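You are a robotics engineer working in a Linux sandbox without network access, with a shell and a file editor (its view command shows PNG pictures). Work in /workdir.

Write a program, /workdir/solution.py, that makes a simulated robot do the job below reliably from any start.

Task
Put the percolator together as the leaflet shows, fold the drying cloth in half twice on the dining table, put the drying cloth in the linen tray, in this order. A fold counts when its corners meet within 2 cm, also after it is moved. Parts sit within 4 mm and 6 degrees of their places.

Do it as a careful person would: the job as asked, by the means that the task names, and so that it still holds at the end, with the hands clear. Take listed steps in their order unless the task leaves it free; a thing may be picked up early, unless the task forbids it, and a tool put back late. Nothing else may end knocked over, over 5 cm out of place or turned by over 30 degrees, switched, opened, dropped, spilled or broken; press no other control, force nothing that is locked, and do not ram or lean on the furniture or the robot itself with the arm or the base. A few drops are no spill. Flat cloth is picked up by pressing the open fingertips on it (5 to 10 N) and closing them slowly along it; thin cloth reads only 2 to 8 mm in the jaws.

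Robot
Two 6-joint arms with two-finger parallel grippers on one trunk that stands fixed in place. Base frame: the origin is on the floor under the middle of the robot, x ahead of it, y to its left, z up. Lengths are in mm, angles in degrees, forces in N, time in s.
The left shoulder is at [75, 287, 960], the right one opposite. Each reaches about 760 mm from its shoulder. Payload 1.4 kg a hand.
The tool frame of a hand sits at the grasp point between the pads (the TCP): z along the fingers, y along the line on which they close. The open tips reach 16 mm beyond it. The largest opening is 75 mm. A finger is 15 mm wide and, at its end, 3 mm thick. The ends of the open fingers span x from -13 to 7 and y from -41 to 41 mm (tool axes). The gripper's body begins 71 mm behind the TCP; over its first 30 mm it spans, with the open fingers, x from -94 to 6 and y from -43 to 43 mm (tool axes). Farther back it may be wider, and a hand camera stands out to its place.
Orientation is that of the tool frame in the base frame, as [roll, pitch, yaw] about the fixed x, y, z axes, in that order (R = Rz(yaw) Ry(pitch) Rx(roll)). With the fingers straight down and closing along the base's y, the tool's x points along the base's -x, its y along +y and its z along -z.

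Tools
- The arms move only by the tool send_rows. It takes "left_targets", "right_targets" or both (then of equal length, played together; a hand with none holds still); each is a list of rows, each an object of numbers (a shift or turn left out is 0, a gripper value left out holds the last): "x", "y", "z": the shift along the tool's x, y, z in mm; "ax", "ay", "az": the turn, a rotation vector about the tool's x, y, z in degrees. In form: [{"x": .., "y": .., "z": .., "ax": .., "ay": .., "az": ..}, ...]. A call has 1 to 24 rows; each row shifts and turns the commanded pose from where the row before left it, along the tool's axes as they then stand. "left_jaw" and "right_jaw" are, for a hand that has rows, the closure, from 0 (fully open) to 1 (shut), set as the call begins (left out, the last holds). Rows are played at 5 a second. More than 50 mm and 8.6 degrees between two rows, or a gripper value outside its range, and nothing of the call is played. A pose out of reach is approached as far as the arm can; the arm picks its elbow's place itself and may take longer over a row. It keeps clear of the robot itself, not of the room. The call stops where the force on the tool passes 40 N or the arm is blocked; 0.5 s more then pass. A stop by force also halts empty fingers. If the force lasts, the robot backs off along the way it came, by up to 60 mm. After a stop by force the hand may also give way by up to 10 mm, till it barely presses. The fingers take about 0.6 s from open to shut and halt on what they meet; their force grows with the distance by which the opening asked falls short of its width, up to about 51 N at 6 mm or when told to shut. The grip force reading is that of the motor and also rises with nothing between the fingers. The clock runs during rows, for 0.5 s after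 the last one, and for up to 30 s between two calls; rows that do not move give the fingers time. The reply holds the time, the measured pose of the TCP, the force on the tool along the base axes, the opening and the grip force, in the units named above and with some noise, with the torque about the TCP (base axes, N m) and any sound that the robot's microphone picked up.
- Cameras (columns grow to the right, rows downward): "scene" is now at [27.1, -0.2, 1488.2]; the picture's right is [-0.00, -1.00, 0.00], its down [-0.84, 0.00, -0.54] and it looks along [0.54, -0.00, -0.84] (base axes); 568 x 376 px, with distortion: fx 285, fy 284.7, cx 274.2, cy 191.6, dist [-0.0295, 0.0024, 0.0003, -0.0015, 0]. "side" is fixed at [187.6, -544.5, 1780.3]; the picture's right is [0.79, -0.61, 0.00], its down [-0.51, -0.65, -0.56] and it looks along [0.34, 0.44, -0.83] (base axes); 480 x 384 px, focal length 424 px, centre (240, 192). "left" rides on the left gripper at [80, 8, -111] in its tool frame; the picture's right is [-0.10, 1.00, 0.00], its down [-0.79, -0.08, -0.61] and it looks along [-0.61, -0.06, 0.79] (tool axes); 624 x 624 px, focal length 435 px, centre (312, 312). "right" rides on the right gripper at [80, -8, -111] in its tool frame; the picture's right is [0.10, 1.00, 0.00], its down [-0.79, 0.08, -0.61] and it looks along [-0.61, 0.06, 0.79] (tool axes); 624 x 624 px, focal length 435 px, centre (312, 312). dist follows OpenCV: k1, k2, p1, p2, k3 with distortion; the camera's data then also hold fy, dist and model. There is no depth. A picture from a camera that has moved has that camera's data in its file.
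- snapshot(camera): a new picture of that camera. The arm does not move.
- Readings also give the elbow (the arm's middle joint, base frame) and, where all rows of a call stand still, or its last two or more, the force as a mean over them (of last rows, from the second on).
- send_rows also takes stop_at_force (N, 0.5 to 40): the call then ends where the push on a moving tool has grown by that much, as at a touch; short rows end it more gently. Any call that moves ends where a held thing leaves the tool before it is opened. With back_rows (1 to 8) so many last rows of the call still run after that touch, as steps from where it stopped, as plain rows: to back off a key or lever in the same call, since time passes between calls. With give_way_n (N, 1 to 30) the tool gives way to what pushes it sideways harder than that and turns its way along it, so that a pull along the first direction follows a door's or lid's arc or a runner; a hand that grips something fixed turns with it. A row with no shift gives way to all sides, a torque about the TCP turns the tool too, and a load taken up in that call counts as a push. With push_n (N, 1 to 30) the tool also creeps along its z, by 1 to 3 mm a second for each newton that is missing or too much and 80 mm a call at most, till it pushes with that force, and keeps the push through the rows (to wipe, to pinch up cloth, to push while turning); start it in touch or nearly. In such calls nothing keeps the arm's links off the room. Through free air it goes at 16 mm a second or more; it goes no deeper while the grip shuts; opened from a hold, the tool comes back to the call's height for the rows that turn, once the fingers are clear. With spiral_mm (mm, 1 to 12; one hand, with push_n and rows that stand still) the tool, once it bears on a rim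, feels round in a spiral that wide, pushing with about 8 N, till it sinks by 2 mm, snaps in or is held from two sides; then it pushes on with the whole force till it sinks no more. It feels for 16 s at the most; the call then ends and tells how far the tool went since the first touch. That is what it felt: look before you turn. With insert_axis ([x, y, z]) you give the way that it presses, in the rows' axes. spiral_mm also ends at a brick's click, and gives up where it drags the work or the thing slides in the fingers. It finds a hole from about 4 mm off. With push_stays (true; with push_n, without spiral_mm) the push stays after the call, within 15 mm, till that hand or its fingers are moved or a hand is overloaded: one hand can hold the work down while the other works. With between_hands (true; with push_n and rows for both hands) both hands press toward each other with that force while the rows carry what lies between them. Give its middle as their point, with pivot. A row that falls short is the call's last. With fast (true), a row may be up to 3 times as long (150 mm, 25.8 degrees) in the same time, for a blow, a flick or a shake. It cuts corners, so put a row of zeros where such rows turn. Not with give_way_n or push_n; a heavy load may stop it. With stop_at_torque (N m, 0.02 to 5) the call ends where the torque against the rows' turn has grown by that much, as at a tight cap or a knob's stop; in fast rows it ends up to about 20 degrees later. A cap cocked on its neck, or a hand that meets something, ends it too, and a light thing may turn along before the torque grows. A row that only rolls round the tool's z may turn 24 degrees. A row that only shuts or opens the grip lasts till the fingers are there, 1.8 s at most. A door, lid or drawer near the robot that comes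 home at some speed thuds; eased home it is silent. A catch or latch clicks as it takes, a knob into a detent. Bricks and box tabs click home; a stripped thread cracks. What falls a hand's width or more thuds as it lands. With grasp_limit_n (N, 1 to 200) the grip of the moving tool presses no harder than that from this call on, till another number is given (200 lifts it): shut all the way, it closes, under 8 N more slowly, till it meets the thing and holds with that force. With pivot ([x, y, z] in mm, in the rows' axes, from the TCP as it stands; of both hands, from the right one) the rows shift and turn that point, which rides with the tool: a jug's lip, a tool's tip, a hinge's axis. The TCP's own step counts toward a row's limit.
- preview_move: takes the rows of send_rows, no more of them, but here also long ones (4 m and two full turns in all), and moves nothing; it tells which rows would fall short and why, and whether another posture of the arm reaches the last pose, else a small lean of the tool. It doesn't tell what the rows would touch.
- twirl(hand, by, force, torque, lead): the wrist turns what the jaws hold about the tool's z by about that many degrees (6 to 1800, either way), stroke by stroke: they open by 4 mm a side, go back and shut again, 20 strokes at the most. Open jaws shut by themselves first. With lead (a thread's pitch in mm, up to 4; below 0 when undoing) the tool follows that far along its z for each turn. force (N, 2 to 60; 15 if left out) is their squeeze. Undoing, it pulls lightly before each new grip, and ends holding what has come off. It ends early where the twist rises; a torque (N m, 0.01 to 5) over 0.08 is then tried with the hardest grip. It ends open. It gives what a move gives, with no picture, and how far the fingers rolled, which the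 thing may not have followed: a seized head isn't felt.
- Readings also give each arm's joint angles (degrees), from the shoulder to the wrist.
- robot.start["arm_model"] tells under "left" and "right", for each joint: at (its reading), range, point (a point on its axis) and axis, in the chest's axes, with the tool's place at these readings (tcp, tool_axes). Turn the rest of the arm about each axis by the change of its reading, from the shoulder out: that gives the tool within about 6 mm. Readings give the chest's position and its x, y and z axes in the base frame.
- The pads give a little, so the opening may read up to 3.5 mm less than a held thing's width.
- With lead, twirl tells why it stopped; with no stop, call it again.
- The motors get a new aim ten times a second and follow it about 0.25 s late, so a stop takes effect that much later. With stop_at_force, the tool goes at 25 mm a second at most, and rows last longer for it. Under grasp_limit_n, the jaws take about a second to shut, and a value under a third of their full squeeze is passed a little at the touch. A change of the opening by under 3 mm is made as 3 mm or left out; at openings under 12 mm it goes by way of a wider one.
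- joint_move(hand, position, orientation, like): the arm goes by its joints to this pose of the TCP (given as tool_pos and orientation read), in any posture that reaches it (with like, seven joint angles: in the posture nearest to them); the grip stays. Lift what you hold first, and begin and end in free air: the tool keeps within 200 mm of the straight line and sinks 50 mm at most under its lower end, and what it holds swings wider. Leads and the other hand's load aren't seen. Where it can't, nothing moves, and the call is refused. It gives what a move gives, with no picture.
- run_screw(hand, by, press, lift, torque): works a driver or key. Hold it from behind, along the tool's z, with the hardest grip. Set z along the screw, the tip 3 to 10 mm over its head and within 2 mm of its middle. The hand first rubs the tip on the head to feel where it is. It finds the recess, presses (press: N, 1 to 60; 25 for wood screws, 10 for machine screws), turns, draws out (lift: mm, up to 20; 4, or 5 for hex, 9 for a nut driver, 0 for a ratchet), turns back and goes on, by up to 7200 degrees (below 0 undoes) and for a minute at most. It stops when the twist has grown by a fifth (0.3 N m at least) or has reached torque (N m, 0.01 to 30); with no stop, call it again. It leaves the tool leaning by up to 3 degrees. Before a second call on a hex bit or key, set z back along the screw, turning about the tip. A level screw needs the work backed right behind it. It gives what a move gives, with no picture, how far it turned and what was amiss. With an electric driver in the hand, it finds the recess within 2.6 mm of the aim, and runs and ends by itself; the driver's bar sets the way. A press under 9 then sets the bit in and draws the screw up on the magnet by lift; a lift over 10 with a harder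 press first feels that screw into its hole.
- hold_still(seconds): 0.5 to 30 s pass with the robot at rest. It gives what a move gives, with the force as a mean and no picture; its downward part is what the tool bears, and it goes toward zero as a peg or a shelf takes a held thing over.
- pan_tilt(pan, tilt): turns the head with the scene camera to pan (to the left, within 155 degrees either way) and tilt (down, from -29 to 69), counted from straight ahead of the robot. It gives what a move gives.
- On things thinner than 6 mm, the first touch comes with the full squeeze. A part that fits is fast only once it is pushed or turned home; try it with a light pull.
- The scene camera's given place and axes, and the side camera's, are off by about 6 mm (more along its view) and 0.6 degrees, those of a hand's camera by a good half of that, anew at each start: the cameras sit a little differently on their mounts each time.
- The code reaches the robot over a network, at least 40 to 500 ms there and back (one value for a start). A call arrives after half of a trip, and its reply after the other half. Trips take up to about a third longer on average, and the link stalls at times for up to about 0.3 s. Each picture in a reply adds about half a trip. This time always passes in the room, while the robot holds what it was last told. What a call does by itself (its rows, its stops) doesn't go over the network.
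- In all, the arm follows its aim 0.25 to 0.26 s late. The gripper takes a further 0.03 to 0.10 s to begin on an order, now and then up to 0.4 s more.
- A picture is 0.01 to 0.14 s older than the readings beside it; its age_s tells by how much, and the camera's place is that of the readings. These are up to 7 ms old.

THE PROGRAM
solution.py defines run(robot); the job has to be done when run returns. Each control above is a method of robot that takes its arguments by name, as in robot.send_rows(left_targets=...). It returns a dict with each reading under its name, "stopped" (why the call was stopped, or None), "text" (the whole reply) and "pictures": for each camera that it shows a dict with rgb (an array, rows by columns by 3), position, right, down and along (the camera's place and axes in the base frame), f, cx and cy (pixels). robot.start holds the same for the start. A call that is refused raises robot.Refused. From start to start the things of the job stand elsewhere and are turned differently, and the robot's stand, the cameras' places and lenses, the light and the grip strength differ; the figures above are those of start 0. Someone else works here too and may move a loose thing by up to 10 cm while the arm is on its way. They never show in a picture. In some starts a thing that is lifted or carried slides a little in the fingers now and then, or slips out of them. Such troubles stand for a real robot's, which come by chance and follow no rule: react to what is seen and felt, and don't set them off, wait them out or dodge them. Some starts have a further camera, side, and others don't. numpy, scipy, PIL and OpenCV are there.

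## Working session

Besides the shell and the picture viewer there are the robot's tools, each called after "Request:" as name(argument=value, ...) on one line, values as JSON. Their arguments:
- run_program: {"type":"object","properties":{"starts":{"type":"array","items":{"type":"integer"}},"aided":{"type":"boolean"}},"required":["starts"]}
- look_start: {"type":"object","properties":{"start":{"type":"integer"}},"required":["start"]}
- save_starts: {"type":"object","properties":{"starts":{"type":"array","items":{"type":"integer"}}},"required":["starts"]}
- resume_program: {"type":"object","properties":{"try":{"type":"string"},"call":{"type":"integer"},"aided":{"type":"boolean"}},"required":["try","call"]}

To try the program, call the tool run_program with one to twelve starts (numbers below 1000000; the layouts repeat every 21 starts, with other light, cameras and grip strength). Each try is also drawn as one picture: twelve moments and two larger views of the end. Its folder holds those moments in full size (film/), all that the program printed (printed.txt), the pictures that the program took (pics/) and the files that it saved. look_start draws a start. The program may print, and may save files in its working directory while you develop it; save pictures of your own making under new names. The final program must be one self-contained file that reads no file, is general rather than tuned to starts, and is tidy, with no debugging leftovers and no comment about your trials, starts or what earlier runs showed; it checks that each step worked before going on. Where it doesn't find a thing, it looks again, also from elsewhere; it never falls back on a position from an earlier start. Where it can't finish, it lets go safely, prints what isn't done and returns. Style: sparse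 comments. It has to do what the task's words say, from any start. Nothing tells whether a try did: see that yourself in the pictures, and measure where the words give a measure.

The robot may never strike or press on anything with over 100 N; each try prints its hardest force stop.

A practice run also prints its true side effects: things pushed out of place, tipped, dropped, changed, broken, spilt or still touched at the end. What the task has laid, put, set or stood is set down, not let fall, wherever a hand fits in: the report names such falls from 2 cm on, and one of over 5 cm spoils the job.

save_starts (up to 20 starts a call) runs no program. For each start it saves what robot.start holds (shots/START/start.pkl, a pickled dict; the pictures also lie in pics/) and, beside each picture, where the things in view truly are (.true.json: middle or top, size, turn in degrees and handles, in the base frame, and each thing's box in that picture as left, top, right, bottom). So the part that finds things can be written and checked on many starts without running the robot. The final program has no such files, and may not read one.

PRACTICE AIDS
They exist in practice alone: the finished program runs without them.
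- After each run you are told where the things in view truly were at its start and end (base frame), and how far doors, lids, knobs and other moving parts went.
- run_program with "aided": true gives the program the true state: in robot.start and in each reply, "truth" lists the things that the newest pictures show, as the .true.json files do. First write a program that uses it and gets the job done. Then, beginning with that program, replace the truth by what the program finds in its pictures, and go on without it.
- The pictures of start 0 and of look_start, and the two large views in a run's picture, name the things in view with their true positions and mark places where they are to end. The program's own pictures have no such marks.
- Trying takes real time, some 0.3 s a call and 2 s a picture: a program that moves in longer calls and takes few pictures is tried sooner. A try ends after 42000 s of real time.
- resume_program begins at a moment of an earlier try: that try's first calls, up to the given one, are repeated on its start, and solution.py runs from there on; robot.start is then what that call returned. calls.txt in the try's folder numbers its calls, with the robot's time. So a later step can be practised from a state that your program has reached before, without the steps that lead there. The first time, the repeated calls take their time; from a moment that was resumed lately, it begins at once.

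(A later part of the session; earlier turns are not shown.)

```bash
cd /workdir && cat dev/src/b_vision.py
```

```text
class Shape:
    """A body of revolution: its section (radius, height), the corners that show as rims, the sides as outlines."""

    GRAIN = 4

    def __init__(self, section, rims, sides):
        self.section, self.rims, self.sides = np.array(section, float), rims, sides
        self.radius, self.height = self.section.max(0)
        solid = np.zeros((int(self.height + 20) * self.GRAIN, int(self.radius + 10) * self.GRAIN), np.uint8)
        cv2.fillPoly(solid, [np.int32((self.section + [0, 10]) * self.GRAIN * 16)], 1, shift=4)
        self.field = np.float32(distance_transform_edt(1 - solid) - distance_transform_edt(solid)) / self.GRAIN

    def distance(self, points):
        r, z = np.hypot(points[..., 0], points[..., 1]), points[..., 2] + 10
        column = np.minimum(r * self.GRAIN + 0.5, self.field.shape[1] - 1).astype(int)
        row = np.clip(z * self.GRAIN + 0.5, 0, len(self.field) - 1).astype(int)
        return self.field[row, column] + np.maximum(np.hypot(r - column / self.GRAIN, z - row / self.GRAIN) - 0.2, 0)

    def marks(self):
        """Points on the body, with sign 1, and on the table before and beside it, with sign -1."""
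        outline = polyline(self.section, 0.5)
        weights, turns = np.cumsum(outline[:, 0]), level(np.arange(48) * 137.5)
        r, z = outline[np.searchsorted(weights, (np.arange(48) + 0.5) / 48 * weights[-1])].T
        body, ring = 0.85 * r[:, None] * turns + z[:, None] * UP, (1.15 * self.radius + 6) * level(np.linspace(65, 295, 16))
        return np.vstack([body, ring]), np.r_[np.ones(48), -np.ones(16)]

    def edges(self, eye, step):
        """Points and tangents of the edges for a camera at eye."""
        reach, toward = np.hypot(eye[0], eye[1]) + 1e-6, np.arctan2(eye[1], eye[0])
        slopes, found = np.diff(self.section, axis=0), []
        for k in self.rims:
            r, z = self.section[abs(k)]
            angles = np.linspace(0, 2 * np.pi, max(12, int(2 * np.pi * r / step)), endpoint=False)
            if k < 0:
                lit = [dz * (reach * np.cos(angles - toward) - r) - dr * (eye[2] - z) for dr, dz in slopes[-k - 1:-k + 1]]
                angles = angles[lit[0] * lit[1] < 0]
            found += [(r, z, a, 0, 0, 1) for a in angles]
        for k in self.sides:
            (r, z), (dr, dz) = self.section[k], slopes[k]
            graze, count = (r + dr / dz * (eye[2] - z)) / reach, max(1, int(np.hypot(dr, dz) / step))
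            if abs(graze) < 1:
                found += [(r + t * dr, z + t * dz, toward + side * np.arccos(graze), dr, dz, 0)
                          for t in (np.arange(count) + 0.5) / count for side in (-1, 1)]
        r, z, a, dr, dz, da = np.array(found).T
        c, s = np.cos(a), np.sin(a)
        return np.c_[r * c, r * s, z], unit(np.c_[dr * c - da * s, dr * s + da * c, dz])

    def hides(self, points, eye):
        rays, middle, size = unit(eye - points), UP * self.height / 2, np.hypot(self.radius, self.height / 2)
        along = ((middle - points) * rays).sum(1)
        near = (norm(points + along[:, None] * rays - middle) < size) & (along > -size) & (along < norm(eye - points))
        steps = np.maximum(along[near, None] + np.arange(-size, size, 1.2), 0.9)
        near[near] = (self.distance(points[near, None] + steps[..., None] * rays[near, None]) < -0.3).any(1)
        return near


SHAPES = {
    "pot": Shape([(0, 0), (47.1, 0), (47.1, 114.8), (44, 114.8), (44, 4), (0, 4)], [1, 2, 3], [1]),
    "stem": Shape([(0, 0), (41.3, 0), (41.6, 2.8), (4.9, 11.5), (4.9, 46), (10.8, 46), (11, 50.3), (4.95, 50.4), (5.05, 127.3),
                   (3.55, 130.7), (0, 130.7)], [1, 2, 5, 6, 9], [2, 3, 5, 7, 8]),
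    "spring": Shape([(7, 0), (8.3, 0.4), (8.45, 1), (8.45, 17.4), (7.9, 18.4), (6.9, 19.1), (6.35, 18.6), (6, 17.6), (5.7, 1.3),
                     (7, 0)], [-1, -2, -3, -4, -5, -6, -7], [2]),
    "cup": Shape([(5.4, 0), (29.1, 0), (29.1, 40), (26, 40), (26, 3), (8.7, 3), (8.7, 38), (5.4, 38), (5.4, 0)], [1, 2, 3, 6, 7], [1]),
    "plate": Shape([(5.35, 0), (29.4, 0), (29.5, 3.15), (11, 3.1), (11, 14.05), (5.35, 14.05), (5.35, 0)], [1, 2, 3, 4, 5], [3]),
    "lid": Shape([(39, 0), (42.2, 0), (42.2, 6.5), (47.2, 6.1), (48, 9.85), (14.37, 32.55), (14.55, 45.95), (10.1, 45.95),
                  (10, 33), (0, 33), (0, 30), (12, 30), (39, 11)], [1, -3, 4, 5, 6, 7], [1, 4, 5]),
    "knob": Shape([(0, 0), (9, 0), (9.85, 1.1), (9.85, 8.3), (14.2, 8.5), (14.8, 11.5), (13.97, 21.8), (9.75, 28.3), (0, 29.5)],
                  [-1, -2, -4, -5, -6, -7], [1, 2, 4, 5, 6]),
}


# Mean and spread of each thing's colour, as View.tints counts it.
TINTS = {
    "table": [(0, 0, -0.1), (0.1, 0.13, 0.45)],
    "pot": [(0.27, 0.32, -0.9), (0.16, 0.13, 0.6)],
    "stem": [(0.13, 0.15, -0.3), (0.08, 0.08, 0.6)],
    "spring": [(-0.36, -0.36, -0.85), (0.16, 0.2, 0.45)],
    "cup": [(0.11, 0.12, -1.2), (0.12, 0.12, 0.5)],
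    "plate": [(-0.15, -0.62, -0.4), (0.13, 0.25, 0.6)],
    "lid": [(0.36, 0.4, -0.7), (0.18, 0.15, 0.5)],
    "knob": [(-0.37, -0.54, -0.35), (0.13, 0.22, 0.4)],
}


class Part:
    """One part of the percolator: standing on the table, riding in a hand or seated on another part."""

    def __init__(self, name, belief):
        self.name, self.belief, self.shape = name, belief, SHAPES[name]
        self.carrier, self.hold, self.frame, self.pivot = None, None, EYE, 0.0
        self.known = self.sure = False
        belief.reset(name, 0, np.ones(5))

    @property
    def seated(self):
        return isinstance(self.carrier, Part)

    def put(self, place, spread, carrier=None):
        """Its place counts in the room, or from the foot of the part that carries it."""
        self.carrier, self.frame, self.pivot, self.known = carrier, EYE, 0.0, True
        self.belief.reset(self.name, np.r_[place, 0, 0], [spread, spread, 0.1] + [(0.25 if carrier else 0.03) * DEG] * 2)

    def attach(self, arm):
        """From here on its place counts from the TCP, in upright axes with y along the jaws' travel."""
        (p, R), (tool_p, tool_R) = self.pose(), arm.pose()
        ahead = unit(np.cross(tool_R[:, 1], R[:, 2]))
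        axis = R[:, 2] if self.name == "knob" else np.cross(ahead, tool_R[:, 1])
        self.carrier, self.frame = arm, tool_R.T @ np.c_[ahead, np.cross(axis, ahead), axis]
        self.pivot, self.hold = (tool_p - p) @ axis, np.r_[(p - tool_p) @ ahead, 0, 0, 0, 0]
        self.belief.reset(self.name, self.hold, np.zeros(5))

    def anchor(self):
        p, R = self.carrier.pose() if self.carrier else (np.zeros(3), EYE)
        return p + R @ self.frame @ self.belief[self.name][:3], R @ self.frame

    def pose(self):
        p, R = self.anchor()
        R = R @ rot(np.r_[self.belief[self.name][3:], 0])
        return p - self.pivot * R[:, 2], R

    def at(self, height=0.0):
        p, R = self.pose()
        return p + height * R[:, 2]

    def twist(self):
        own = self.belief.place(self.name, twists(*self.anchor())[:, :5])
        return own + self.carrier.twist() if self.carrier else own

    def edges(self, eye, step):
        return self.shape.edges(eye, step)

    def hides(self, points, eye):
        p, R = self.pose()
        return self.shape.hides((points - p) @ R, (eye - p) @ R)


class Tray:
    """The linen tray; its x runs along its length."""

    HALF, WALL, FLOOR, HEIGHT = np.array([135.0, 105.0]), 8.0, 7.0, 30.0

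    def __init__(self, belief):
        self.name, self.belief, self.known = "tray", belief, False
        belief.reset("tray", 0, np.ones(3))

    def put(self, place, yaw, spread):
        self.known = True
        self.belief.reset("tray", [*place[:2], yaw * DEG], [spread, spread, spread / 250])

    def pose(self):
        x, y, yaw = self.belief["tray"]
        return np.array([x, y, TABLE]), rot(UP * yaw)

    def twist(self):
        return self.belief.place("tray", twists(self.pose()[0], EYE)[:, [0, 1, 5]])

    def ring(self, beyond, height, step):
        x, y = self.HALF + beyond
        return polyline([(x, y, height), (-x, y, height), (-x, -y, height), (x, -y, height), (x, y, height)], step)

    def marks(self):
        rim, outside = self.ring(-self.WALL / 2, self.HEIGHT, 30), self.ring(16, self.HEIGHT / 2, 30)
        return np.vstack([rim, outside]), np.r_[np.ones(len(rim)), -np.ones(len(outside))]

    def edges(self, eye, step):
        points, tangents = [], []
        for axis, sign in itertools.product((0, 1), (-1, 1)):
            out, along, half = sign * EYE[axis], EYE[1 - axis], self.HALF[axis]
            lines = [(half, self.HEIGHT), (half - self.WALL, self.HEIGHT),
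                     (half, 0) if eye @ out > half else (half - self.WALL, self.FLOOR)]
            for (reach, height), t in itertools.product(lines, np.arange(20, self.HALF[1 - axis] - 20, 3 * step)):
                points += [reach * out + height * UP + side * t * along for side in (-1, 1)]
                tangents += [along, along]
        return np.array(points), np.array(tangents)


class Leaflet:
    """The board that leans at the back of the table, given by the middle of its foot."""

    HALF, LENGTH, SLOPE = 210.0, 305.0, np.array([0.515, 0, 0.857])

    def __init__(self, foot, yaw):
        self.foot, self.R = foot, rot(UP * yaw * DEG)

    @classmethod
    def marks(cls):
        """Points on its nine drawings, with sign 1, and between them, with sign -1."""
        cells = [(across, up) for across in range(-3, 4) for up in range(1, 7) if (across, up) != (2, 6)]
        return (np.array([65 * across * EYE[1] + 44 * up * cls.SLOPE for across, up in cells]),
                np.array([1.0 if across % 2 == 0 and up % 2 else -1.0 for across, up in cells]))

    def hides(self, points, eye):
        axes = self.R @ np.c_[self.SLOPE, EYE[1], np.cross(EYE[1], self.SLOPE)]
        points, eye = (points - self.foot) @ axes, (eye - self.foot) @ axes
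        share = eye[2] / np.minimum(eye[2] - points[:, 2:], -1e-3)
        hit = eye + share * (points - eye)
        return (share[:, 0] < 1) & (np.abs(hit[:, 1]) < self.HALF + 5) & (hit[:, 0] < self.LENGTH + 10)

    def distance(self, points):
        x, y, z = np.moveaxis((points - self.foot) @ self.R, -1, 0)
        board = np.max([self.SLOPE[0] * z - self.SLOPE[2] * x, -x, z - self.LENGTH * self.SLOPE[2], 0 * x], 0)
        return np.minimum(np.hypot(board, np.maximum(np.abs(y) - self.HALF, 0)) - 5, 200 - x)


class Fingers:
    """The fingers as a camera sees them; y counts outward from a finger's inner face."""

    LINES = [
        (1, [(5.37, 2.32, 16), (5.2, 5.01, 1.75), (5.49, 7.26, -12.1), (5.59, 15.14, -31.31), (5.63, 24.36, -53.47)]),
        (1, [(4.52, -0.07, 15.33), (-4.97, -0.1, 15.29)]),
        (1, [(-6.53, -0.09, 14.44), (-13.73, -0.08, 6.82), (-19.43, -0.02, 0.46), (-28.02, 0.44, -9.86),
             (-39.26, 1.16, -22.54), (-49.12, 0.83, -39.35)]),
        (-1, [(5.45, 2.66, 16), (5.35, 5.24, 2.3), (5.51, 7.76, -12.33), (5.57, 14.37, -28.24), (5.57, 22.08, -46.59)]),
        (-1, [(4.47, 0.28, 15.17), (-5.03, 0.26, 15.15)]),
        (-1, [(-6.02, 0.2, 14.03), (-13.03, 0.23, 6.59), (-18.71, 0.31, 0.54), (-26.8, 0.77, -9.66)]),
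    ]
    DEPTHS = [-70, -57, -45, -31, -22, -12, 0, 14, 16]
    THICKNESS = [26, 26, 21, 15, 11.5, 7.5, 5.3, 2.9, 2.6]
    FAR_SIDE = [-94, -94, -62, -45, -39, -30, -19.5, -6.5, -5]

    def __init__(self, arm):
        self.arm, self.name = arm, "fingers"
        self.pose, self.twist = arm.pose, arm.twist

    def edges(self, eye, step):
        points, tangents = [], []
        for side, line in self.LINES:
            line = (np.array(line) + [0, self.arm.width / 2, 0]) * [1, side * self.arm.mirror, 1]
            for a, b in zip(line, line[1:]):
                count = int(norm(b - a) / 1.5)
                points += [a + (b - a) * (k + 0.5) / count for k in range(count)]
                tangents += [b - a] * count
        return np.array(points), unit(np.array(tangents))

    def hides(self, points, eye):
        p, R = self.pose()
        points, eye = (points - p) @ R, (eye - p) @ R
        z = np.arange(17.0, -63, -1.5)
        share = (z - eye[2]) / np.maximum(points[:, 2:] - eye[2], 1e-3)
        x, y = (eye[k] + share * (points[:, k:k + 1] - eye[k]) for k in (0, 1))
        y = np.abs(y) - self.arm.width / 2
        inside = ((y > -0.4) & (y < np.interp(z, self.DEPTHS, self.THICKNESS) + 1.5) & (x < 6.5)
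                  & (x > np.interp(z, self.DEPTHS, self.FAR_SIDE) - 1.5) & (share < 1))
        return inside.any(1) | (x[:, -1] < 9)


class View:
    """One picture, with its camera's pose as it is believed to be."""

    def __init__(self, picture, name, belief, arm=None):
        self.name, self.belief, self.arm = name, belief, arm
        self.f, self.centre = picture["f"], np.array([picture["cx"], picture["cy"]]) - 0.5
        self.given, self.rgb = picture_pose(picture), np.asarray(picture["rgb"], np.uint8)
        if "dist" in picture:
            lens = np.array([[self.f, 0, self.centre[0]], [0, picture.get("fy", self.f), self.centre[1]], [0, 0, 1]])
            ideal = np.array([[self.f, 0, self.centre[0]], [0, self.f, self.centre[1]], [0, 0, 1]])
            maps = cv2.initUndistortRectifyMap(lens, np.array(picture["dist"], float), EYE, ideal,
                                               self.rgb.shape[1::-1], cv2.CV_32FC1)
            self.rgb = cv2.remap(self.rgb, *maps, cv2.INTER_CUBIC, borderMode=cv2.BORDER_REPLICATE)
        self.size = np.array(self.rgb.shape[1::-1])
        self.image = cv2.GaussianBlur(np.sqrt(self.rgb.astype(np.float32) + 8) * 16, (0, 0), 0.7)
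        self.maps = {}
        if arm:
            arm.R = self.given[1] @ arm.mount[1].T
            arm.p = self.given[0] - arm.R @ arm.mount[0]
            belief.reset(arm.side + " play", 0, arm.PLAY)
        elif name not in belief.index:
            belief.reset(name, 0, [5, 5, 8] + [0.6 * DEG] * 3)

    def pose(self):
        if self.arm:
            (p, R), error = self.arm.pose(), self.belief[self.name + " mount"]
            return p + R @ (self.arm.mount[0] + error[:3]), R @ rot(error[3:]) @ self.arm.mount[1]
        (p, R), error = self.given, self.belief[self.name]
        return p + R @ error[:3], R @ rot(error[3:])

    def twist(self):
        if self.arm:
            own = twists(self.pose()[0], self.arm.pose()[1])
            return self.arm.twist() + self.belief.place(self.name + " mount", own)
        return self.belief.place(self.name, twists(*self.pose()))

    def project(self, points):
        p, R = self.pose()
        seen = (points - p) @ R
        return seen[..., :2] / np.maximum(seen[..., 2:], 1) * self.f + self.centre

    def cast(self, pixels, height=TABLE):
        """Where the rays through these pixels meet a level plane."""
        p, R = self.pose()
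        rays = (np.asarray(pixels) - self.centre) / self.f @ R[:, :2].T + R[:, 2]
        return p + rays * (height - p[2]) / np.minimum(rays[..., 2:], -1e-3)

    def shows(self, pixels, margin=5):
        return ((pixels > margin) & (pixels < self.size - 1 - margin)).all(-1)

    def motion(self, points):
        """How the pixels of these points move per unit of twist: n x 2 x 6."""
        p, R = self.pose()
        seen = (points - p) @ R
        depth = np.maximum(seen[:, 2], 1)[:, None, None]
        shift = (R.T[:2] - seen[:, :2, None] / depth * R[:, 2]) * self.f / depth
        return np.concatenate([shift, np.cross(points[:, None], shift)], -1)

    def free(self):
        """1 for the pixels that the camera's own hand leaves free."""
        if "free" not in self.maps:
            pixels = grid(*(np.arange(4.0, size, 8) for size in self.size))
            hidden = np.zeros(pixels.shape[:2], bool)
            if self.arm:
                hidden = Fingers(self.arm).hides(self.cast(pixels.reshape(-1, 2)), self.pose()[0]).reshape(hidden.shape)
            self.maps["free"] = cv2.resize(cv2.erode(np.float32(~hidden.T), None), tuple(map(int, self.size)))
        return self.maps["free"]

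    def tints(self):
        """Logs of green to red, of blue to green and of the brightness, less those of the table top."""
        if "tints" not in self.maps:
            r, g, b = np.log(cv2.GaussianBlur(self.rgb.astype(np.float32) + 8, (0, 0), 0.7)).transpose(2, 0, 1)
            tints, wood = np.dstack([g - r, b - g, (r + g + b) / 3]), np.array([-0.04, -0.08, 5.1])
            pixels = self.project(grid(np.arange(290, 660, 8), np.arange(-380, 560, 8), [TABLE]).reshape(1, -1, 3))
            seen = sample(tints, pixels)[self.shows(pixels) & (sample(self.free(), pixels) > 0.9)]
            seen = seen[(np.abs(seen - wood) < [0.2, 0.25, 0.8]).all(1)]
            self.maps["tints"] = tints - np.float32(np.median(np.vstack([seen, [wood] * 20]), 0))
        return self.maps["tints"]

    def likeness(self, name):
        """How much each pixel has this thing's colour, from 0 to 1."""
        tint, spread = np.float32(TINTS[name])
        return np.exp(-0.5 * np.square((self.tints() - tint) / spread).sum(2))

    def teal(self):
        tints = self.tints()
        return cv2.morphologyEx(np.uint8((tints[..., 0] > 0.42) & (tints[..., 1] < 0.5 * tints[..., 0] + 0.05)), cv2.MORPH_OPEN, np.ones((2, 2)))

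    def cloth(self, height=TABLE + 2):
        """The points of the cloth's dark stripes, taken to lie at this height."""
        return self.cast(np.argwhere(self.teal())[:, ::-1], height)

    def match(self, tone, marks, places, yaws, floor):
        """For each place and yaw: how well a tone picture follows the signs of the marks, from -1 to 1."""
        points, signs = marks
        pixels = self.project(places[:, None] + points @ rot(np.multiply.outer(yaws * DEG, UP)).swapaxes(-1, -2))
        values, weights = sample(np.dstack([tone, self.free()]), pixels).transpose(2, 0, 1)
        weights = weights * self.shows(pixels, 1)
        shares = [weights[:, signs == sign].mean(1) + 1e-6 for sign in (1, -1)]
        high, low = ((values * weights)[:, signs == sign].mean(1) / share for sign, share in zip((1, -1), shares))
        scatter = (np.square(values - np.where(signs > 0, high[:, None], low[:, None])) * weights).mean(1)
        contrast = (high - low) / np.sqrt((high - low) ** 2 + 4 * scatter + floor ** 2)
        return contrast * np.clip(2 * np.minimum(*shares) - 0.4, 0, 1)

    def directions(self, blur):
        """Edge strength by doubled angle, as two channels."""
        if blur not in self.maps:
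            smooth = cv2.GaussianBlur(self.image, (0, 0), min(0.6 * blur, 1.3))
            gx, gy = cv2.Sobel(smooth, -1, 1, 0) / 8, cv2.Sobel(smooth, -1, 0, 1) / 8
            xx, xy, yy = (gx * gx).mean(2), (gx * gy).mean(2), (gy * gy).mean(2)
            field = np.dstack([xx - yy, 2 * xy]) / (xx + yy + 9)[..., None]
            self.maps[blur] = cv2.GaussianBlur(field, (0, 0), 0.6 * blur) if blur > 1.5 else field
        return self.maps[blur]

    def nearest_edges(self, pixels, normals, reach):
        """Offsets along the normals to the best edge within reach, and the edges' strength from 0 to 1."""
        steps = np.arange(-reach - 1.5, reach + 1.6, 0.5)
        line = pixels[:, None] + steps[:, None] * normals[:, None]
        sideways = normals[:, None, ::-1] * [-1.2, 1.2]
        profile = sum(sample(self.image, line + k * sideways, cv2.INTER_CUBIC) for k in (-1, 0, 1)) / 3
        slope = np.sqrt(np.square(profile[:, 2:] - profile[:, :-2]).mean(2))
        middle = slope[:, 1:-1]
        merit = ((middle > slope[:, :-2]) & (middle >= slope[:, 2:])) * middle / (middle + 8)
        best, rows = (merit * np.exp(-0.5 * (steps[2:-2] / (0.6 * reach)) ** 2)).argmax(1), np.arange(len(pixels))
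        a, b, c = (slope[rows, best + k] for k in range(3))
        offsets = steps[best + 2] + np.clip(0.25 * (a - c) / np.minimum(a - 2 * b + c, -1e-6), -0.5, 0.5)
        return offsets, (merit[rows, best] > 0) * np.clip((b - 2) / 8, 0, 1)


def sample(image, pixels, how=cv2.INTER_LINEAR):
    return cv2.remap(image, pixels.astype(np.float32), None, how, borderMode=cv2.BORDER_REPLICATE)


class Outline:
    """The edges of one body that a view should show."""

    def __init__(self, view, body, covers):
        self.view, self.body = view, body
        (p, R), eye = body.pose(), view.pose()[0]
        points, tangents = body.edges((eye - p) @ R, max(norm(eye - p) - 40, 60) * 3.2 / view.f)
        world = points @ R.T + p
        seen = view.shows(view.project(world)) & ((world - eye) @ view.pose()[1][:, 2] > 25)
        for cover in covers:
            seen[seen] = ~cover.hides(world[seen], eye)
        self.points, self.tangents = points[seen], tangents[seen]

    def projected(self):
        p, R = self.body.pose()
        world = self.points @ R.T + p
        pixels = self.view.project(world)
        along = unit(self.view.project(world + 0.1 * self.tangents @ R.T) - pixels)
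        return pixels, along[:, ::-1] * [-1, 1], self.view.motion(world), self.body.twist() - self.view.twist()

    def lock(self, belief):
        """Search all poses that the belief allows, from coarse to fine, and move its mean to the best."""
        pixels, normals, motion, twist = self.projected()
        pick = slice(None, None, 1 + len(pixels) // 130)
        pixels, normals, motion = pixels[pick], normals[pick], motion[pick].reshape(-1, 6)
        values, vectors = np.linalg.eigh(belief.cov)
        root = vectors * np.sqrt(np.maximum(values, 0))
        u, s, vt = np.linalg.svd(motion @ twist @ root, full_matrices=False)
        modes, spread = (u * s)[:, :6].T.reshape(6, -1, 2), s[:6] / np.sqrt(len(pixels))
        doubled = np.c_[normals[:, 0] ** 2 - normals[:, 1] ** 2, 2 * normals.prod(1)]
        blurs = [b for b in (24, 12, 6, 3, 1.5) if np.prod(1 + 2 * np.floor(3.5 * spread / b + 0.3)) < 15000] or [24]
        best, spans = np.zeros((1, 6)), np.floor(3.5 * spread / blurs[-1] + 0.3)
        for blur in [b for b in (24, 12, 6, 3, 1.5) if b <= blurs[-1]]:
            grid = itertools.product(*(np.arange(-n, n + 1) * blur / (s + 1e-9) for n, s in zip(spans, spread)))
            tries = (best[:, None] + np.array(list(grid))).reshape(-1, 6)[:32000]
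            field = sample(self.view.directions(blur), pixels + np.tensordot(tries, modes, 1))
            merit = np.einsum("tnk,nk->t", field, doubled) / len(pixels) * np.exp(-0.015 * np.square(tries).sum(1))
            best, spans = tries[np.argsort(-merit)[:20]], 1.0 * (spread > blur / 6)
        belief.mean = belief.mean + root @ vt[:6].T @ best[0]

    def measure(self, reach):
        """Rows and misses for the filter, and the share of the edges that lie where they should."""
        pixels, normals, motion, twist = self.projected()
        offsets, strength = self.view.nearest_edges(pixels, normals, reach)
        weights = strength / np.sqrt(1 + (offsets / (0.25 * reach)) ** 2)
        weights *= np.sqrt(min(1, 30 / (np.square(weights).sum() + 1e-9))) / 0.35
        moves = np.einsum("nk,nkt->nt", normals, motion) * weights[:, None]
        table = np.c_[moves @ twist, offsets * weights]
        # A body may look a little thicker or thinner than it is, which must not be taken for depth.
        swell = 0.2 * (moves[:, :3] * (unit(self.points * [1, 1, 0]) @ self.body.pose()[1].T)).sum(1)
        table -= (1 - 1 / np.sqrt(1 + swell @ swell)) * np.outer(unit(swell), unit(swell) @ table)
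        return table[:, :-1], table[:, -1], np.mean(np.minimum(1, 3 * strength) * (np.abs(offsets) < 0.9))


def refine(belief, prior, outlines, reaches):
    for reach in reaches:
        rows, misses, shares = zip(*(outline.measure(reach) for outline in outlines))
        belief.update(prior, np.vstack(rows), np.hstack(misses))
    return shares


def track(view, bodies, covers, lock=True):
    """Fit these bodies to the picture and learn from it. Gives each body's match: None where it is out of sight."""
    belief, matches, found = view.belief, {}, []
    first = belief.save()
    for body in bodies:
        prior, outline = belief.save(), Outline(view, body, covers)
        matches[body.name] = None
        if len(outline.points) >= 16 and lock:
            outline.lock(belief)
            outline = Outline(view, body, covers)
        if len(outline.points) >= 16:
            matches[body.name] = refine(belief, prior, [outline], (4, 3, 2, 2))[0]
        if (matches[body.name] or 0) > MATCH:
            found.append(outline)
        else:
            belief.restore(prior)
    if len(found) > 1:
        refine(belief, first, found, (2, 2))
    return matches
```

```bash
cd /workdir && cat dev/src/c_room.py dev/src/d_drive.py
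```

```text
def box_distance(points, middle, half, yaw=0.0):
    beyond = np.abs((points - middle) @ rot(UP * yaw * DEG)) - half
    return norm(np.maximum(beyond, 0)) + np.minimum(beyond.max(-1), 0)


def hand_balls(arm, width):
    """Balls (x, y, z, radius) that outline a hand in its tool frame."""
    balls = []
    for z, side in itertools.product(np.r_[16:-50:-4, -57, -63, -69], (-1, 1)):
        thick, far = (np.interp(z, Fingers.DEPTHS, v) for v in (Fingers.THICKNESS, Fingers.FAR_SIDE))
        corners = [(5.4, thick), (far, 0), (far, thick)] + [(5.4, 0), (far / 3, thick), (far / 1.5, thick)] * int(z % 12 == 4 or z < -50)
        balls += [(x, side * (width / 2 + y), z, 0) for x, y in corners]
    balls += [(x, y, -76, 10) for x in (-86, -65, -44, -23, -2) for y in (-36, -12, 12, 36)]
    balls += [(x, y, -102, 16) for x in (-80, -44, -8) for y in (-30, 30)]
    balls += [(-44, 0, -125, 36), (-44, 0, -165, 36), (5, 0, -130, 13), (30, 0, -130, 13), (55, 0, -130, 13)]
    return np.array(balls + [(87, -9 * arm.mirror, -123, 20)])


class Room:
    """What stands about, for keeping the arms clear of it."""

    def __init__(self, belief):
        self.parts = {name: Part(name, belief) for name in SHAPES}
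        self.arms = {}
        self.pot_yaw, self.leaflet, self.tray = 0.0, None, Tray(belief)

    def standing(self):
        return [part for part in self.parts.values() if part.known and not isinstance(part.carrier, Arm)]

    def distance(self, points, skip=()):
        """From these points to the nearest thing other than the table."""
        gaps = [box_distance(points, [0, 0, 600], [162, 470, 268])]
        for part in self.standing():
            if part not in skip:
                p, R = part.pose()
                gaps.append(part.shape.distance((points - p) @ R))
        if self.parts["pot"].known:
            x, y, z = np.moveaxis((points - self.parts["pot"].at()) @ rot(UP * self.pot_yaw * DEG), -1, 0)
            wings = np.hypot(np.maximum(np.abs(x) - 85, 0), np.maximum(np.abs(z - 68) - 39, 0))
            gaps.append(np.hypot(np.hypot(wings, np.maximum(52 - np.abs(x), 0)), y) - 8)
        if self.leaflet:
            gaps.append(self.leaflet.distance(points))
        if self.tray.known and self.tray not in skip:
            p, R = self.tray.pose()
            gaps.append(box_distance(points, p, np.r_[Tray.HALF, Tray.HEIGHT], heading(R[:, 0])))
        return np.min(gaps, 0)

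    def balls(self, arm, q, width=None, load=True):
        """Centres and radii of the balls that outline an arm and its load, for a batch of joint angles."""
        p, R, axes, joints = arm.true_chain(q)
        balls = hand_balls(arm, arm.width if width is None else width)
        if load and arm.load:
            (tool_p, tool_R), (load_p, load_R) = arm.pose(), arm.load.pose()
            skin = np.array([r * level(yaw) + z * UP for r, z in arm.load.shape.section if z == 0 or r > 20
                             for yaw in range(0, 360, 45)])
            balls = np.vstack([balls, np.c_[(skin @ load_R.T + load_p - tool_p) @ tool_R, np.zeros(len(skin))]])
        links = np.concatenate([joints[..., 3:5, :], joints[..., 4:5, :] - 25 * axes[..., 4:5, :] * arm.mirror,
                                (joints[..., 2:3, :] + 2 * joints[..., 3:4, :]) / 3], -2)
        centres = np.concatenate([balls[:, :3] @ R.swapaxes(-1, -2) + p[..., None, :], links], -2)
        return centres, np.r_[balls[:, 3], 45, 38, 38, 42]

    def clearance(self, arm, q, width=None, skip=(), load=True, table=0.0):
        """Least gap between an arm and all else; the fingers' gap to the table counts as greater by `table`."""
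        centres, radii = self.balls(arm, q, width, load)
        gaps = np.minimum(self.distance(centres, skip), centres[..., 2] - TABLE + table * (radii == 0)) - radii
        gaps = np.minimum(gaps, norm((centres - arm.base)[..., :2]) - radii - 32 + np.maximum(centres[..., 2] - 1050, 0))
        other = self.arms["left" if arm.side == "right" else "right"]
        theirs, their_radii = self.balls(other, other.q)
        big, their_big = radii > 15, their_radii > 15
        apart = norm(centres[..., big, None, :] - theirs[their_big]) - radii[big, None] - their_radii[their_big]
        return np.minimum(gaps.min(-1), apart.min((-1, -2)) - 25)

    def route(self, arm, goal, margin=20.0):
        """Joint angles from here to the goal, by way of raised poses where the direct way is not clear."""
        ends, stops = np.array([arm.q, goal]), []
        for q in ends:
            p, R = arm.true_chain(q)[:2]
            inward = unit((arm.base - p) * [1, 1, 0])
            shifts = [up * UP + back * inward for up in (30, 70, 120, 180, 250) for back in (0, 50, 120)]
            stops.append([q] + list(arm.solve(p + np.array(shifts), R, lever=25)[0]))
        allowed = np.minimum(self.clearance(arm, ends) - 0.5, margin)
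        tips, known = arm.true_chain(ends)[0], {}

        def leg(a, b):
            if (a, b) not in known:
                first, last = stops[a[0]][a[1]], stops[b[0]][b[1]]
                qs = np.linspace(first, last, int(np.abs(last - first).max() / 0.03) + 2)
                away = norm(arm.true_chain(qs)[0][:, None] - tips)
                wanted = np.minimum((allowed + 0.25 * np.maximum(away - 25, 0)).min(1), margin)
                known[a, b] = (self.clearance(arm, qs) - wanted).min(), qs
            return known[a, b]

        places = [arm.true_chain(np.array(qs))[0] for qs in stops]
        ways = sorted(itertools.product(range(len(stops[0])), repeat=2), key=lambda w: norm(
            np.diff([tips[0], places[0][w[0]], places[1][w[1]], tips[1]], axis=0)).sum())
        best = -np.inf, None
        for i, j in ways:
            legs, worst = [((0, 0), (0, i)), ((1, j), (1, 0)), ((0, i), (1, j))], np.inf
            for a, b in legs:
                worst = min(worst, leg(a, b)[0]) if worst > best[0] else worst
            if worst > best[0]:
                best = worst, np.vstack([leg(*legs[k])[1] for k in (0, 2, 1)])
            if worst >= 0:
                break
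        LOG("route", i, j, round(best[0], 1), allowed)  #D
        if best[0] < -0.8 * margin:
            raise Trouble(f"no clear way for the {arm.side} arm")
        return best[1]


def between(start, goal, step, turn=7.5):
    """Poses along the straight way to the goal, at most a step and a turn apart."""
    swing = rotvec(goal[1] @ start[1].T)
    count = int(max(norm(goal[0] - start[0]) / step, norm(swing) / DEG / turn)) + 1
    return [(start[0] + (goal[0] - start[0]) * k / count, rot(swing * k / count) @ start[1]) for k in range(1, count + 1)]


class Driver:
    """Moves the arms in true coordinates and takes the pictures."""

    def __init__(self, robot):
        self.robot, self.belief = robot, Belief()
        self.room = Room(self.belief)
        self.room.arms = self.arms = {side: Arm(side, robot.start, self.belief) for side in ("left", "right")}
        self.left, self.right, self.parts = self.arms["left"], self.arms["right"], self.room.parts
        self.fingers = {side: Fingers(arm) for side, arm in self.arms.items()}

    def take(self, reply, moved=()):
        cut_short = reply["stopped"] or "short" in reply["text"]
        for arm in self.arms.values():
            arm.read(reply)
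            if cut_short and arm in moved:
                arm.aim = arm.p, arm.R
        self.reply = reply; _LOG[2] += 1  #D
        if "short" in reply["text"]: LOG("SHORT", " | ".join(l for l in reply["text"].splitlines() if "short" in l)[:600])  #D
        if reply["stopped"]: LOG("STOP", reply["stopped"])  #D
        LOG("   t", reply["time"], *[(a.side[0], a.pose()[0].round(1), (a.p - a.aim[0]).round(1), a.force, a.width) for a in moved], level=2)  #D
        return reply["stopped"]

    def play(self, paths, rest=1, **options):
        """Send the arms through these poses, given as the readings count; says why they stopped, if they did."""
        count, rows = max(map(len, paths.values())) + rest, {}
        for arm, path in paths.items():
            path = [arm.aim] + list(path)
            path += path[-1:] * (count + 1 - len(path))
            rows[arm] = [(dict(zip(("x", "y", "z", "ax", "ay", "az"),
                                   map(float, np.r_[(b[0] - a[0]) @ a[1], rotvec(a[1].T @ b[1]) / DEG]))), b)
                         for a, b in zip(path, path[1:])]
        for k in range(0, count, 24):
            for arm in rows:
                arm.aim = rows[arm][k:k + 24][-1][1]
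            targets = {arm.side + "_targets": [row for row, _ in rows[arm][k:k + 24]] for arm in rows}
            stopped = self.take(self.robot.send_rows(**targets, **options), rows)
            if stopped:
                return stopped
        return None

    def glide(self, arm, p, R, step=30.0, **options):
        """Straight to a true pose."""
        return self.play({arm: between(arm.aim, arm.reading_for(p, R), step)}, **options)

    def nudge(self, arm, shift, turn=np.zeros(3), step=20.0, via=(), **options):
        """Shift the commanded pose, by way of points given from the end."""
        end, R, path = arm.aim[0] + shift, rot(turn) @ arm.aim[1], [arm.aim]
        for offset in [*via, 0]:
            path += between(path[-1], (end + offset, R), step)
        return self.play({arm: path[1:]}, **options)

    def settle(self, arm, p, R, within=1.0, tries=4):
        for _ in range(tries):
            now_p, now_R = arm.pose()
            turn = rotvec(R @ now_R.T)
            if norm(p - now_p) < within and norm(turn) < within * DEG or self.nudge(arm, p - now_p, turn):
                return

    def travel(self, arm, p, R, lever=200.0):
        """To a true pose by a clear way."""
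        qs = self.room.route(arm, arm.solve(p, R, lever)[0])
        poses, path, step = list(zip(*arm.chain(qs)[:2])), [arm.aim], 32 if arm.load else 45
        for pose, after in zip(poses, poses[1:] + [None]):
            if after is None or len(between(path[-1], after, step)) > 1:
                path += between(path[-1], pose, step + 3, 8.3)
        stopped = self.play({arm: path[1:]}, rest=2)
        if stopped:
            raise Trouble(f"the {arm.side} arm was stopped on its way: {stopped}")
        if norm(arm.aim[0] - arm.p) > 7 or norm(rotvec(arm.aim[1] @ arm.R.T)) > 2.5 * DEG:
            LOG("RESYNC", arm.aim[0] - arm.p, rotvec(arm.aim[1] @ arm.R.T) / DEG)  #D
            arm.aim = arm.p, arm.R

    def park(self, arm):
        p = np.array([190, -520 * arm.mirror, 1020.0])
        if norm(arm.pose()[0] - p) > 30:
            self.travel(arm, p, facing(-55 * arm.mirror, 5))

    def jaws(self, arm, width, rest=3, **options):
        return self.play({arm: []}, rest, **{arm.side + "_jaw": float(np.clip(1 - width / 75, 0, 1))}, **options)

    def view(self, camera):
        reply = self.robot.snapshot(camera=camera)
        NOTE(reply); STATE(self, camera, reply["pictures"][camera])  #D
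        return View(reply["pictures"][camera], camera, self.belief, self.arms.get(camera))

    def covers(self, view):
        things = [part for part in self.parts.values() if part.known] + [self.room.leaflet, self.fingers.get(view.name)]
        return [thing for thing in things if thing]

    def calibrate(self, arm):
        """Find how the hand's camera sits, from its own fingers."""
        for width in (75, 24, 48):
            self.jaws(arm, width, rest=5)
            view = self.view(arm.side)
            match = track(view, [self.fingers[arm.side]], [])
            LOG("calibrate", arm.side, match, self.belief[arm.side + " mount"])  #D
```

```bash
cd /workdir && cat dev/src/e_find.py
```

```text
BY_SIZE = ("pot", "lid", "cup", "plate", "stem", "knob", "spring")
SPOTS = grid(np.arange(190, 860, 4), np.arange(-660, 240, 4), [TABLE]).reshape(-1, 3)


class Finder(Driver):
    """Finds the things on the table, and finds them again when they have been moved."""

    def __init__(self, robot):
        super().__init__(robot)
        self.scene, self.pot_votes, self.first_places = None, np.zeros(36), []

    def survey(self):
        for arm in self.arms.values():
            self.park(arm)
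            self.calibrate(arm)
        self.overview()
        for name in BY_SIZE:
            if not self.parts[name].sure:
                self.locate(self.parts[name])
        self.first_places = [part.at() for part in self.parts.values()]
        track(self.scene, self.loose(), self.covers(self.scene))
        self.find_furniture(self.scene)

    def overview(self):
        self.park(self.right)
        self.scene = self.view("scene")
        self.find_furniture(self.scene)
        for part in self.loose():
            if not part.sure:
                self.search(self.scene, part)
        self.vote_on_pot(self.scene)
        SHOW(self, self.scene, self.loose(), {})  #D

    def loose(self):
        return [self.parts[name] for name in BY_SIZE if not self.parts[name].carrier]

    def stack(self):
        return [self.parts[name] for name in BY_SIZE if self.parts[name].seated or name == "pot"]

    def find_furniture(self, view):
        tints, tray = view.tints(), self.room.tray
        foot, yaw, score = self.sweep(view, -np.clip(tints[..., 2], -1.2, 0.3), Leaflet.marks(), (480, 820), (-300, 400), 20, 0.1)
        LOG("leaflet", foot, yaw, score)  #D
        if score > 0.7:
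            self.room.leaflet = Leaflet(foot, yaw)
        warmth = np.clip(-tints[..., 0] - tints[..., 1], -0.05, 0.5)
        place, yaw, score = self.sweep(view, warmth, tray.marks(), (280, 740), (100, 760), 90, 0.05)
        LOG("tray", place, yaw, score)  #D
        if score > 0.45:
            tray.put(place, yaw, 8)
            match = track(view, [tray], [])
            LOG("tray fit", match, self.belief["tray"], TRUE("tray"))  #D

    @staticmethod
    def sweep(view, tone, marks, xs, ys, turn, floor):
        """The place and yaw at which the marks fit best, coarsely and then finely."""
        xs, ys, yaws = np.arange(*xs, 12), np.arange(*ys, 12), np.arange(-turn, turn + 1, 10)
        for blur in (2.0, 1.5):
            tries, smooth = grid(xs, ys, [TABLE]).reshape(-1, 3), cv2.GaussianBlur(tone, (0, 0), blur)
            scores = np.array([view.match(smooth, marks, tries, yaw, floor) for yaw in yaws])
            k, i = np.unravel_index(scores.argmax(), scores.shape)
            place, yaw = tries[i], yaws[k]
            xs, ys, yaws = place[0] + np.arange(-15, 16, 3), place[1] + np.arange(-15, 16, 3), yaw + np.arange(-8, 9, 2)
        return place, yaw, scores.max()

    @staticmethod
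    def colour_fit(view, part, places):
        tone = view.likeness(part.name) - view.likeness("table")
        return view.match(tone, part.shape.marks(), places, heading(places - view.pose()[0]), 0.8)

    def follow(self, view, parts):
        """Fit these parts to a picture. Once the lid hides the pot, it speaks for it."""
        lid = self.parts["lid"]
        covered = lid.seated and lid.carrier in parts
        matches = track(view, [lid] * covered + [part for part in parts if not (covered and part is lid)], self.covers(view))
        if covered and (matches["lid"] or 0) > (matches["pot"] or 0):
            matches["pot"] = matches["lid"]
        return matches

    def search(self, view, part):
        """Look for a part anywhere in a picture: its colour proposes places, its edges decide."""
        eye, pixels = view.pose()[0], view.project(SPOTS + part.shape.height / 4 * UP)
        glow = cv2.dilate(view.likeness(part.name) * view.free(), None, iterations=4)
        coloured = view.shows(pixels) & (sample(glow, pixels.reshape(2, -1, 2)).ravel() > 0.4)
        places, behind = SPOTS[coloured], view.cast(pixels[coloured])
        others = [cover for cover in self.covers(view) if cover not in (self.stack() if part.name == "pot" else [part])]
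        for other in others:
            free = ~other.hides(behind, eye)
            if other in self.room.standing():
                free &= norm((places - other.at())[:, :2]) > other.shape.radius + part.shape.radius - 8
            places, behind = places[free], behind[free]
        if not len(places):
            return False
        scores, before, known, best = self.colour_fit(view, part, places), self.belief.save(), part.known, (0, None)
        for _ in range(4):
            place, score = places[scores.argmax()], scores.max()
            if score < (0.5 if view.arm else 0.3):
                break
            scores[norm(places - place) < part.shape.radius + 12] = 0
            part.put(place, 40)
            middle = part.at(part.shape.height / 2)
            sight = view.motion(middle[None])[0] @ (part.twist() - view.twist())
            self.belief.update(self.belief.save(), sight * norm(middle - eye) / view.f / (2 + part.shape.height / 40), np.zeros(2))
            match = self.follow(view, [part])[part.name] or 0
            LOG("    candidate", part.name, place[:2], score, match)  #D
            if match > 0.62 and match + score > best[0]:
                best = match + score, self.belief.save()
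            self.belief.restore(before)
        part.known = known or bool(best[0])
        if best[0]:
            self.belief.restore(best[1])
            self.belief.loosen([part.name], [1, 1, 0, 0, 0])
            part.sure = bool(view.arm)
            LOG("found", part.name, view.name, part.at())  #D
            if part.name == "pot":
                self.pot_votes *= 0
        return bool(best[0])

    def vote_on_pot(self, view):
        """Which way spout and handle stand out, from all pictures so far."""
        pot, eye = self.parts["pot"], view.pose()[0]
        if pot.known:
            wings = polyline([(66, 0, 45), (76, 0, 62), (76, 0, 92)], 6)
            points = np.vstack([wings, wings * [-1, 1, 1]]) @ rot(np.outer(np.arange(36) * 5 * DEG, UP)).swapaxes(-1, -2) + pot.at()
            pixels = view.project(points)
            counted = view.shows(pixels) & (sample(view.free(), pixels) > 0.9)
            for part in self.room.standing():
                counted[counted] = ~part.hides(view.cast(pixels[counted]), eye)
            tone = cv2.dilate(np.maximum(view.likeness("pot"), view.tints()[..., 2] < -1.2), None)
            self.pot_votes += ((sample(tone, pixels) - 0.4) * counted).sum(1)
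            self.room.pot_yaw = 5.0 * self.pot_votes.argmax()

    def scan(self, view, wanted=None):
        """Fit all loose parts to a hand's picture, and search it for those that are not where they were."""
        parts = [part for part in self.loose() if part.sure]
        for part in parts:
            self.belief.loosen([part.name], [0.4, 0.4, 0, 0, 0])
        matches = self.follow(view, parts)
        for part in self.loose():
            match = matches.get(part.name)
            if match is not None and match < MATCH and self.in_plain_sight(view, part):
                LOG("DOUBT", part.name, match)  #D
                part.sure = False
            if (not part.sure or part is wanted and (match or 0) < MATCH) and self.search(view, part):
                matches[part.name] = 1.0
        for part in self.loose():
            if part.known and not part.sure and part.name not in matches:
                before, match = self.belief.save(), self.follow(view, [part])[part.name] or 0
                part.sure = match > 0.75 and self.colour_fit(view, part, part.at()[None])[0] > 0.2
                if part.sure:
                    matches[part.name] = match
                else:
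                    self.belief.restore(before)
        SHOW(self, view, self.loose(), matches)  #D
        if (matches.get("pot") or 0) > MATCH:
            self.vote_on_pot(view)
        return matches

    def in_plain_sight(self, view, part):
        points = part.shape.marks()[0][:48] + part.at()
        seen = view.shows(view.project(points))
        for cover in self.covers(view):
            if cover is not part:
                seen[seen] = ~cover.hides(points[seen], view.pose()[0])
        return seen.mean() > 0.7

    def lookout(self, arm, target, swing=0.0, height=185.0):
        """A picture from where this hand's camera has a clear view of the target."""
        swings, pitches = grid(np.arange(-60, 61, 15), np.arange(-14, 56, 8)).reshape(-1, 2).T
        R = facing(heading(target - arm.base) + swings, pitches)
        p = target + height * R[..., 2] / R[:, 2:, 2]
        q, miss = arm.solve(p, R)
        cost = (np.abs(swings - swing) + np.abs(pitches - 10) + 1000 * (miss > 1)
                + 10 * np.maximum(35 - self.room.clearance(arm, q), 0))
        rim = target + 12 * level(np.arange(0, 360, 90)) + 4 * UP
        for part in self.room.standing():
            if norm((part.at() - target)[:2]) > 25:
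                cost += [150 * part.hides(rim, eye).mean() for eye in p + R @ arm.mount[0]]
        self.travel(arm, p[cost.argmin()], R[cost.argmin()])
        return self.view(arm.side)

    def locate(self, part):
        """Make sure of where a part stands, looking from more and more places."""
        part.sure = False
        for attempt in range(3):
            for swing in (0, 45, -45):
                if part.known and not part.sure:
                    self.scan(self.lookout(self.right, part.at() * [1, 1, 0] + TABLE * UP, swing), part)
            if part.sure:
                return
            part.known, pot = part.name == "pot" and part.known, self.parts["pot"]
            if attempt == 1:
                middle = pot.at() if pot.known else self.right.base * [0, 1, 0] + [450, 0, TABLE]
                for yaw, swing in ((0, 45), (-40, -45), (40, 45), (-100, 0), (180, 0), (110, 0)):
                    self.scan(self.lookout(self.right, middle + 150 * level(yaw), swing), part)
                    if part.sure:
                        return
            elif attempt == 0:
                self.overview()
        raise Trouble(f"the {part.name} was not found")
```

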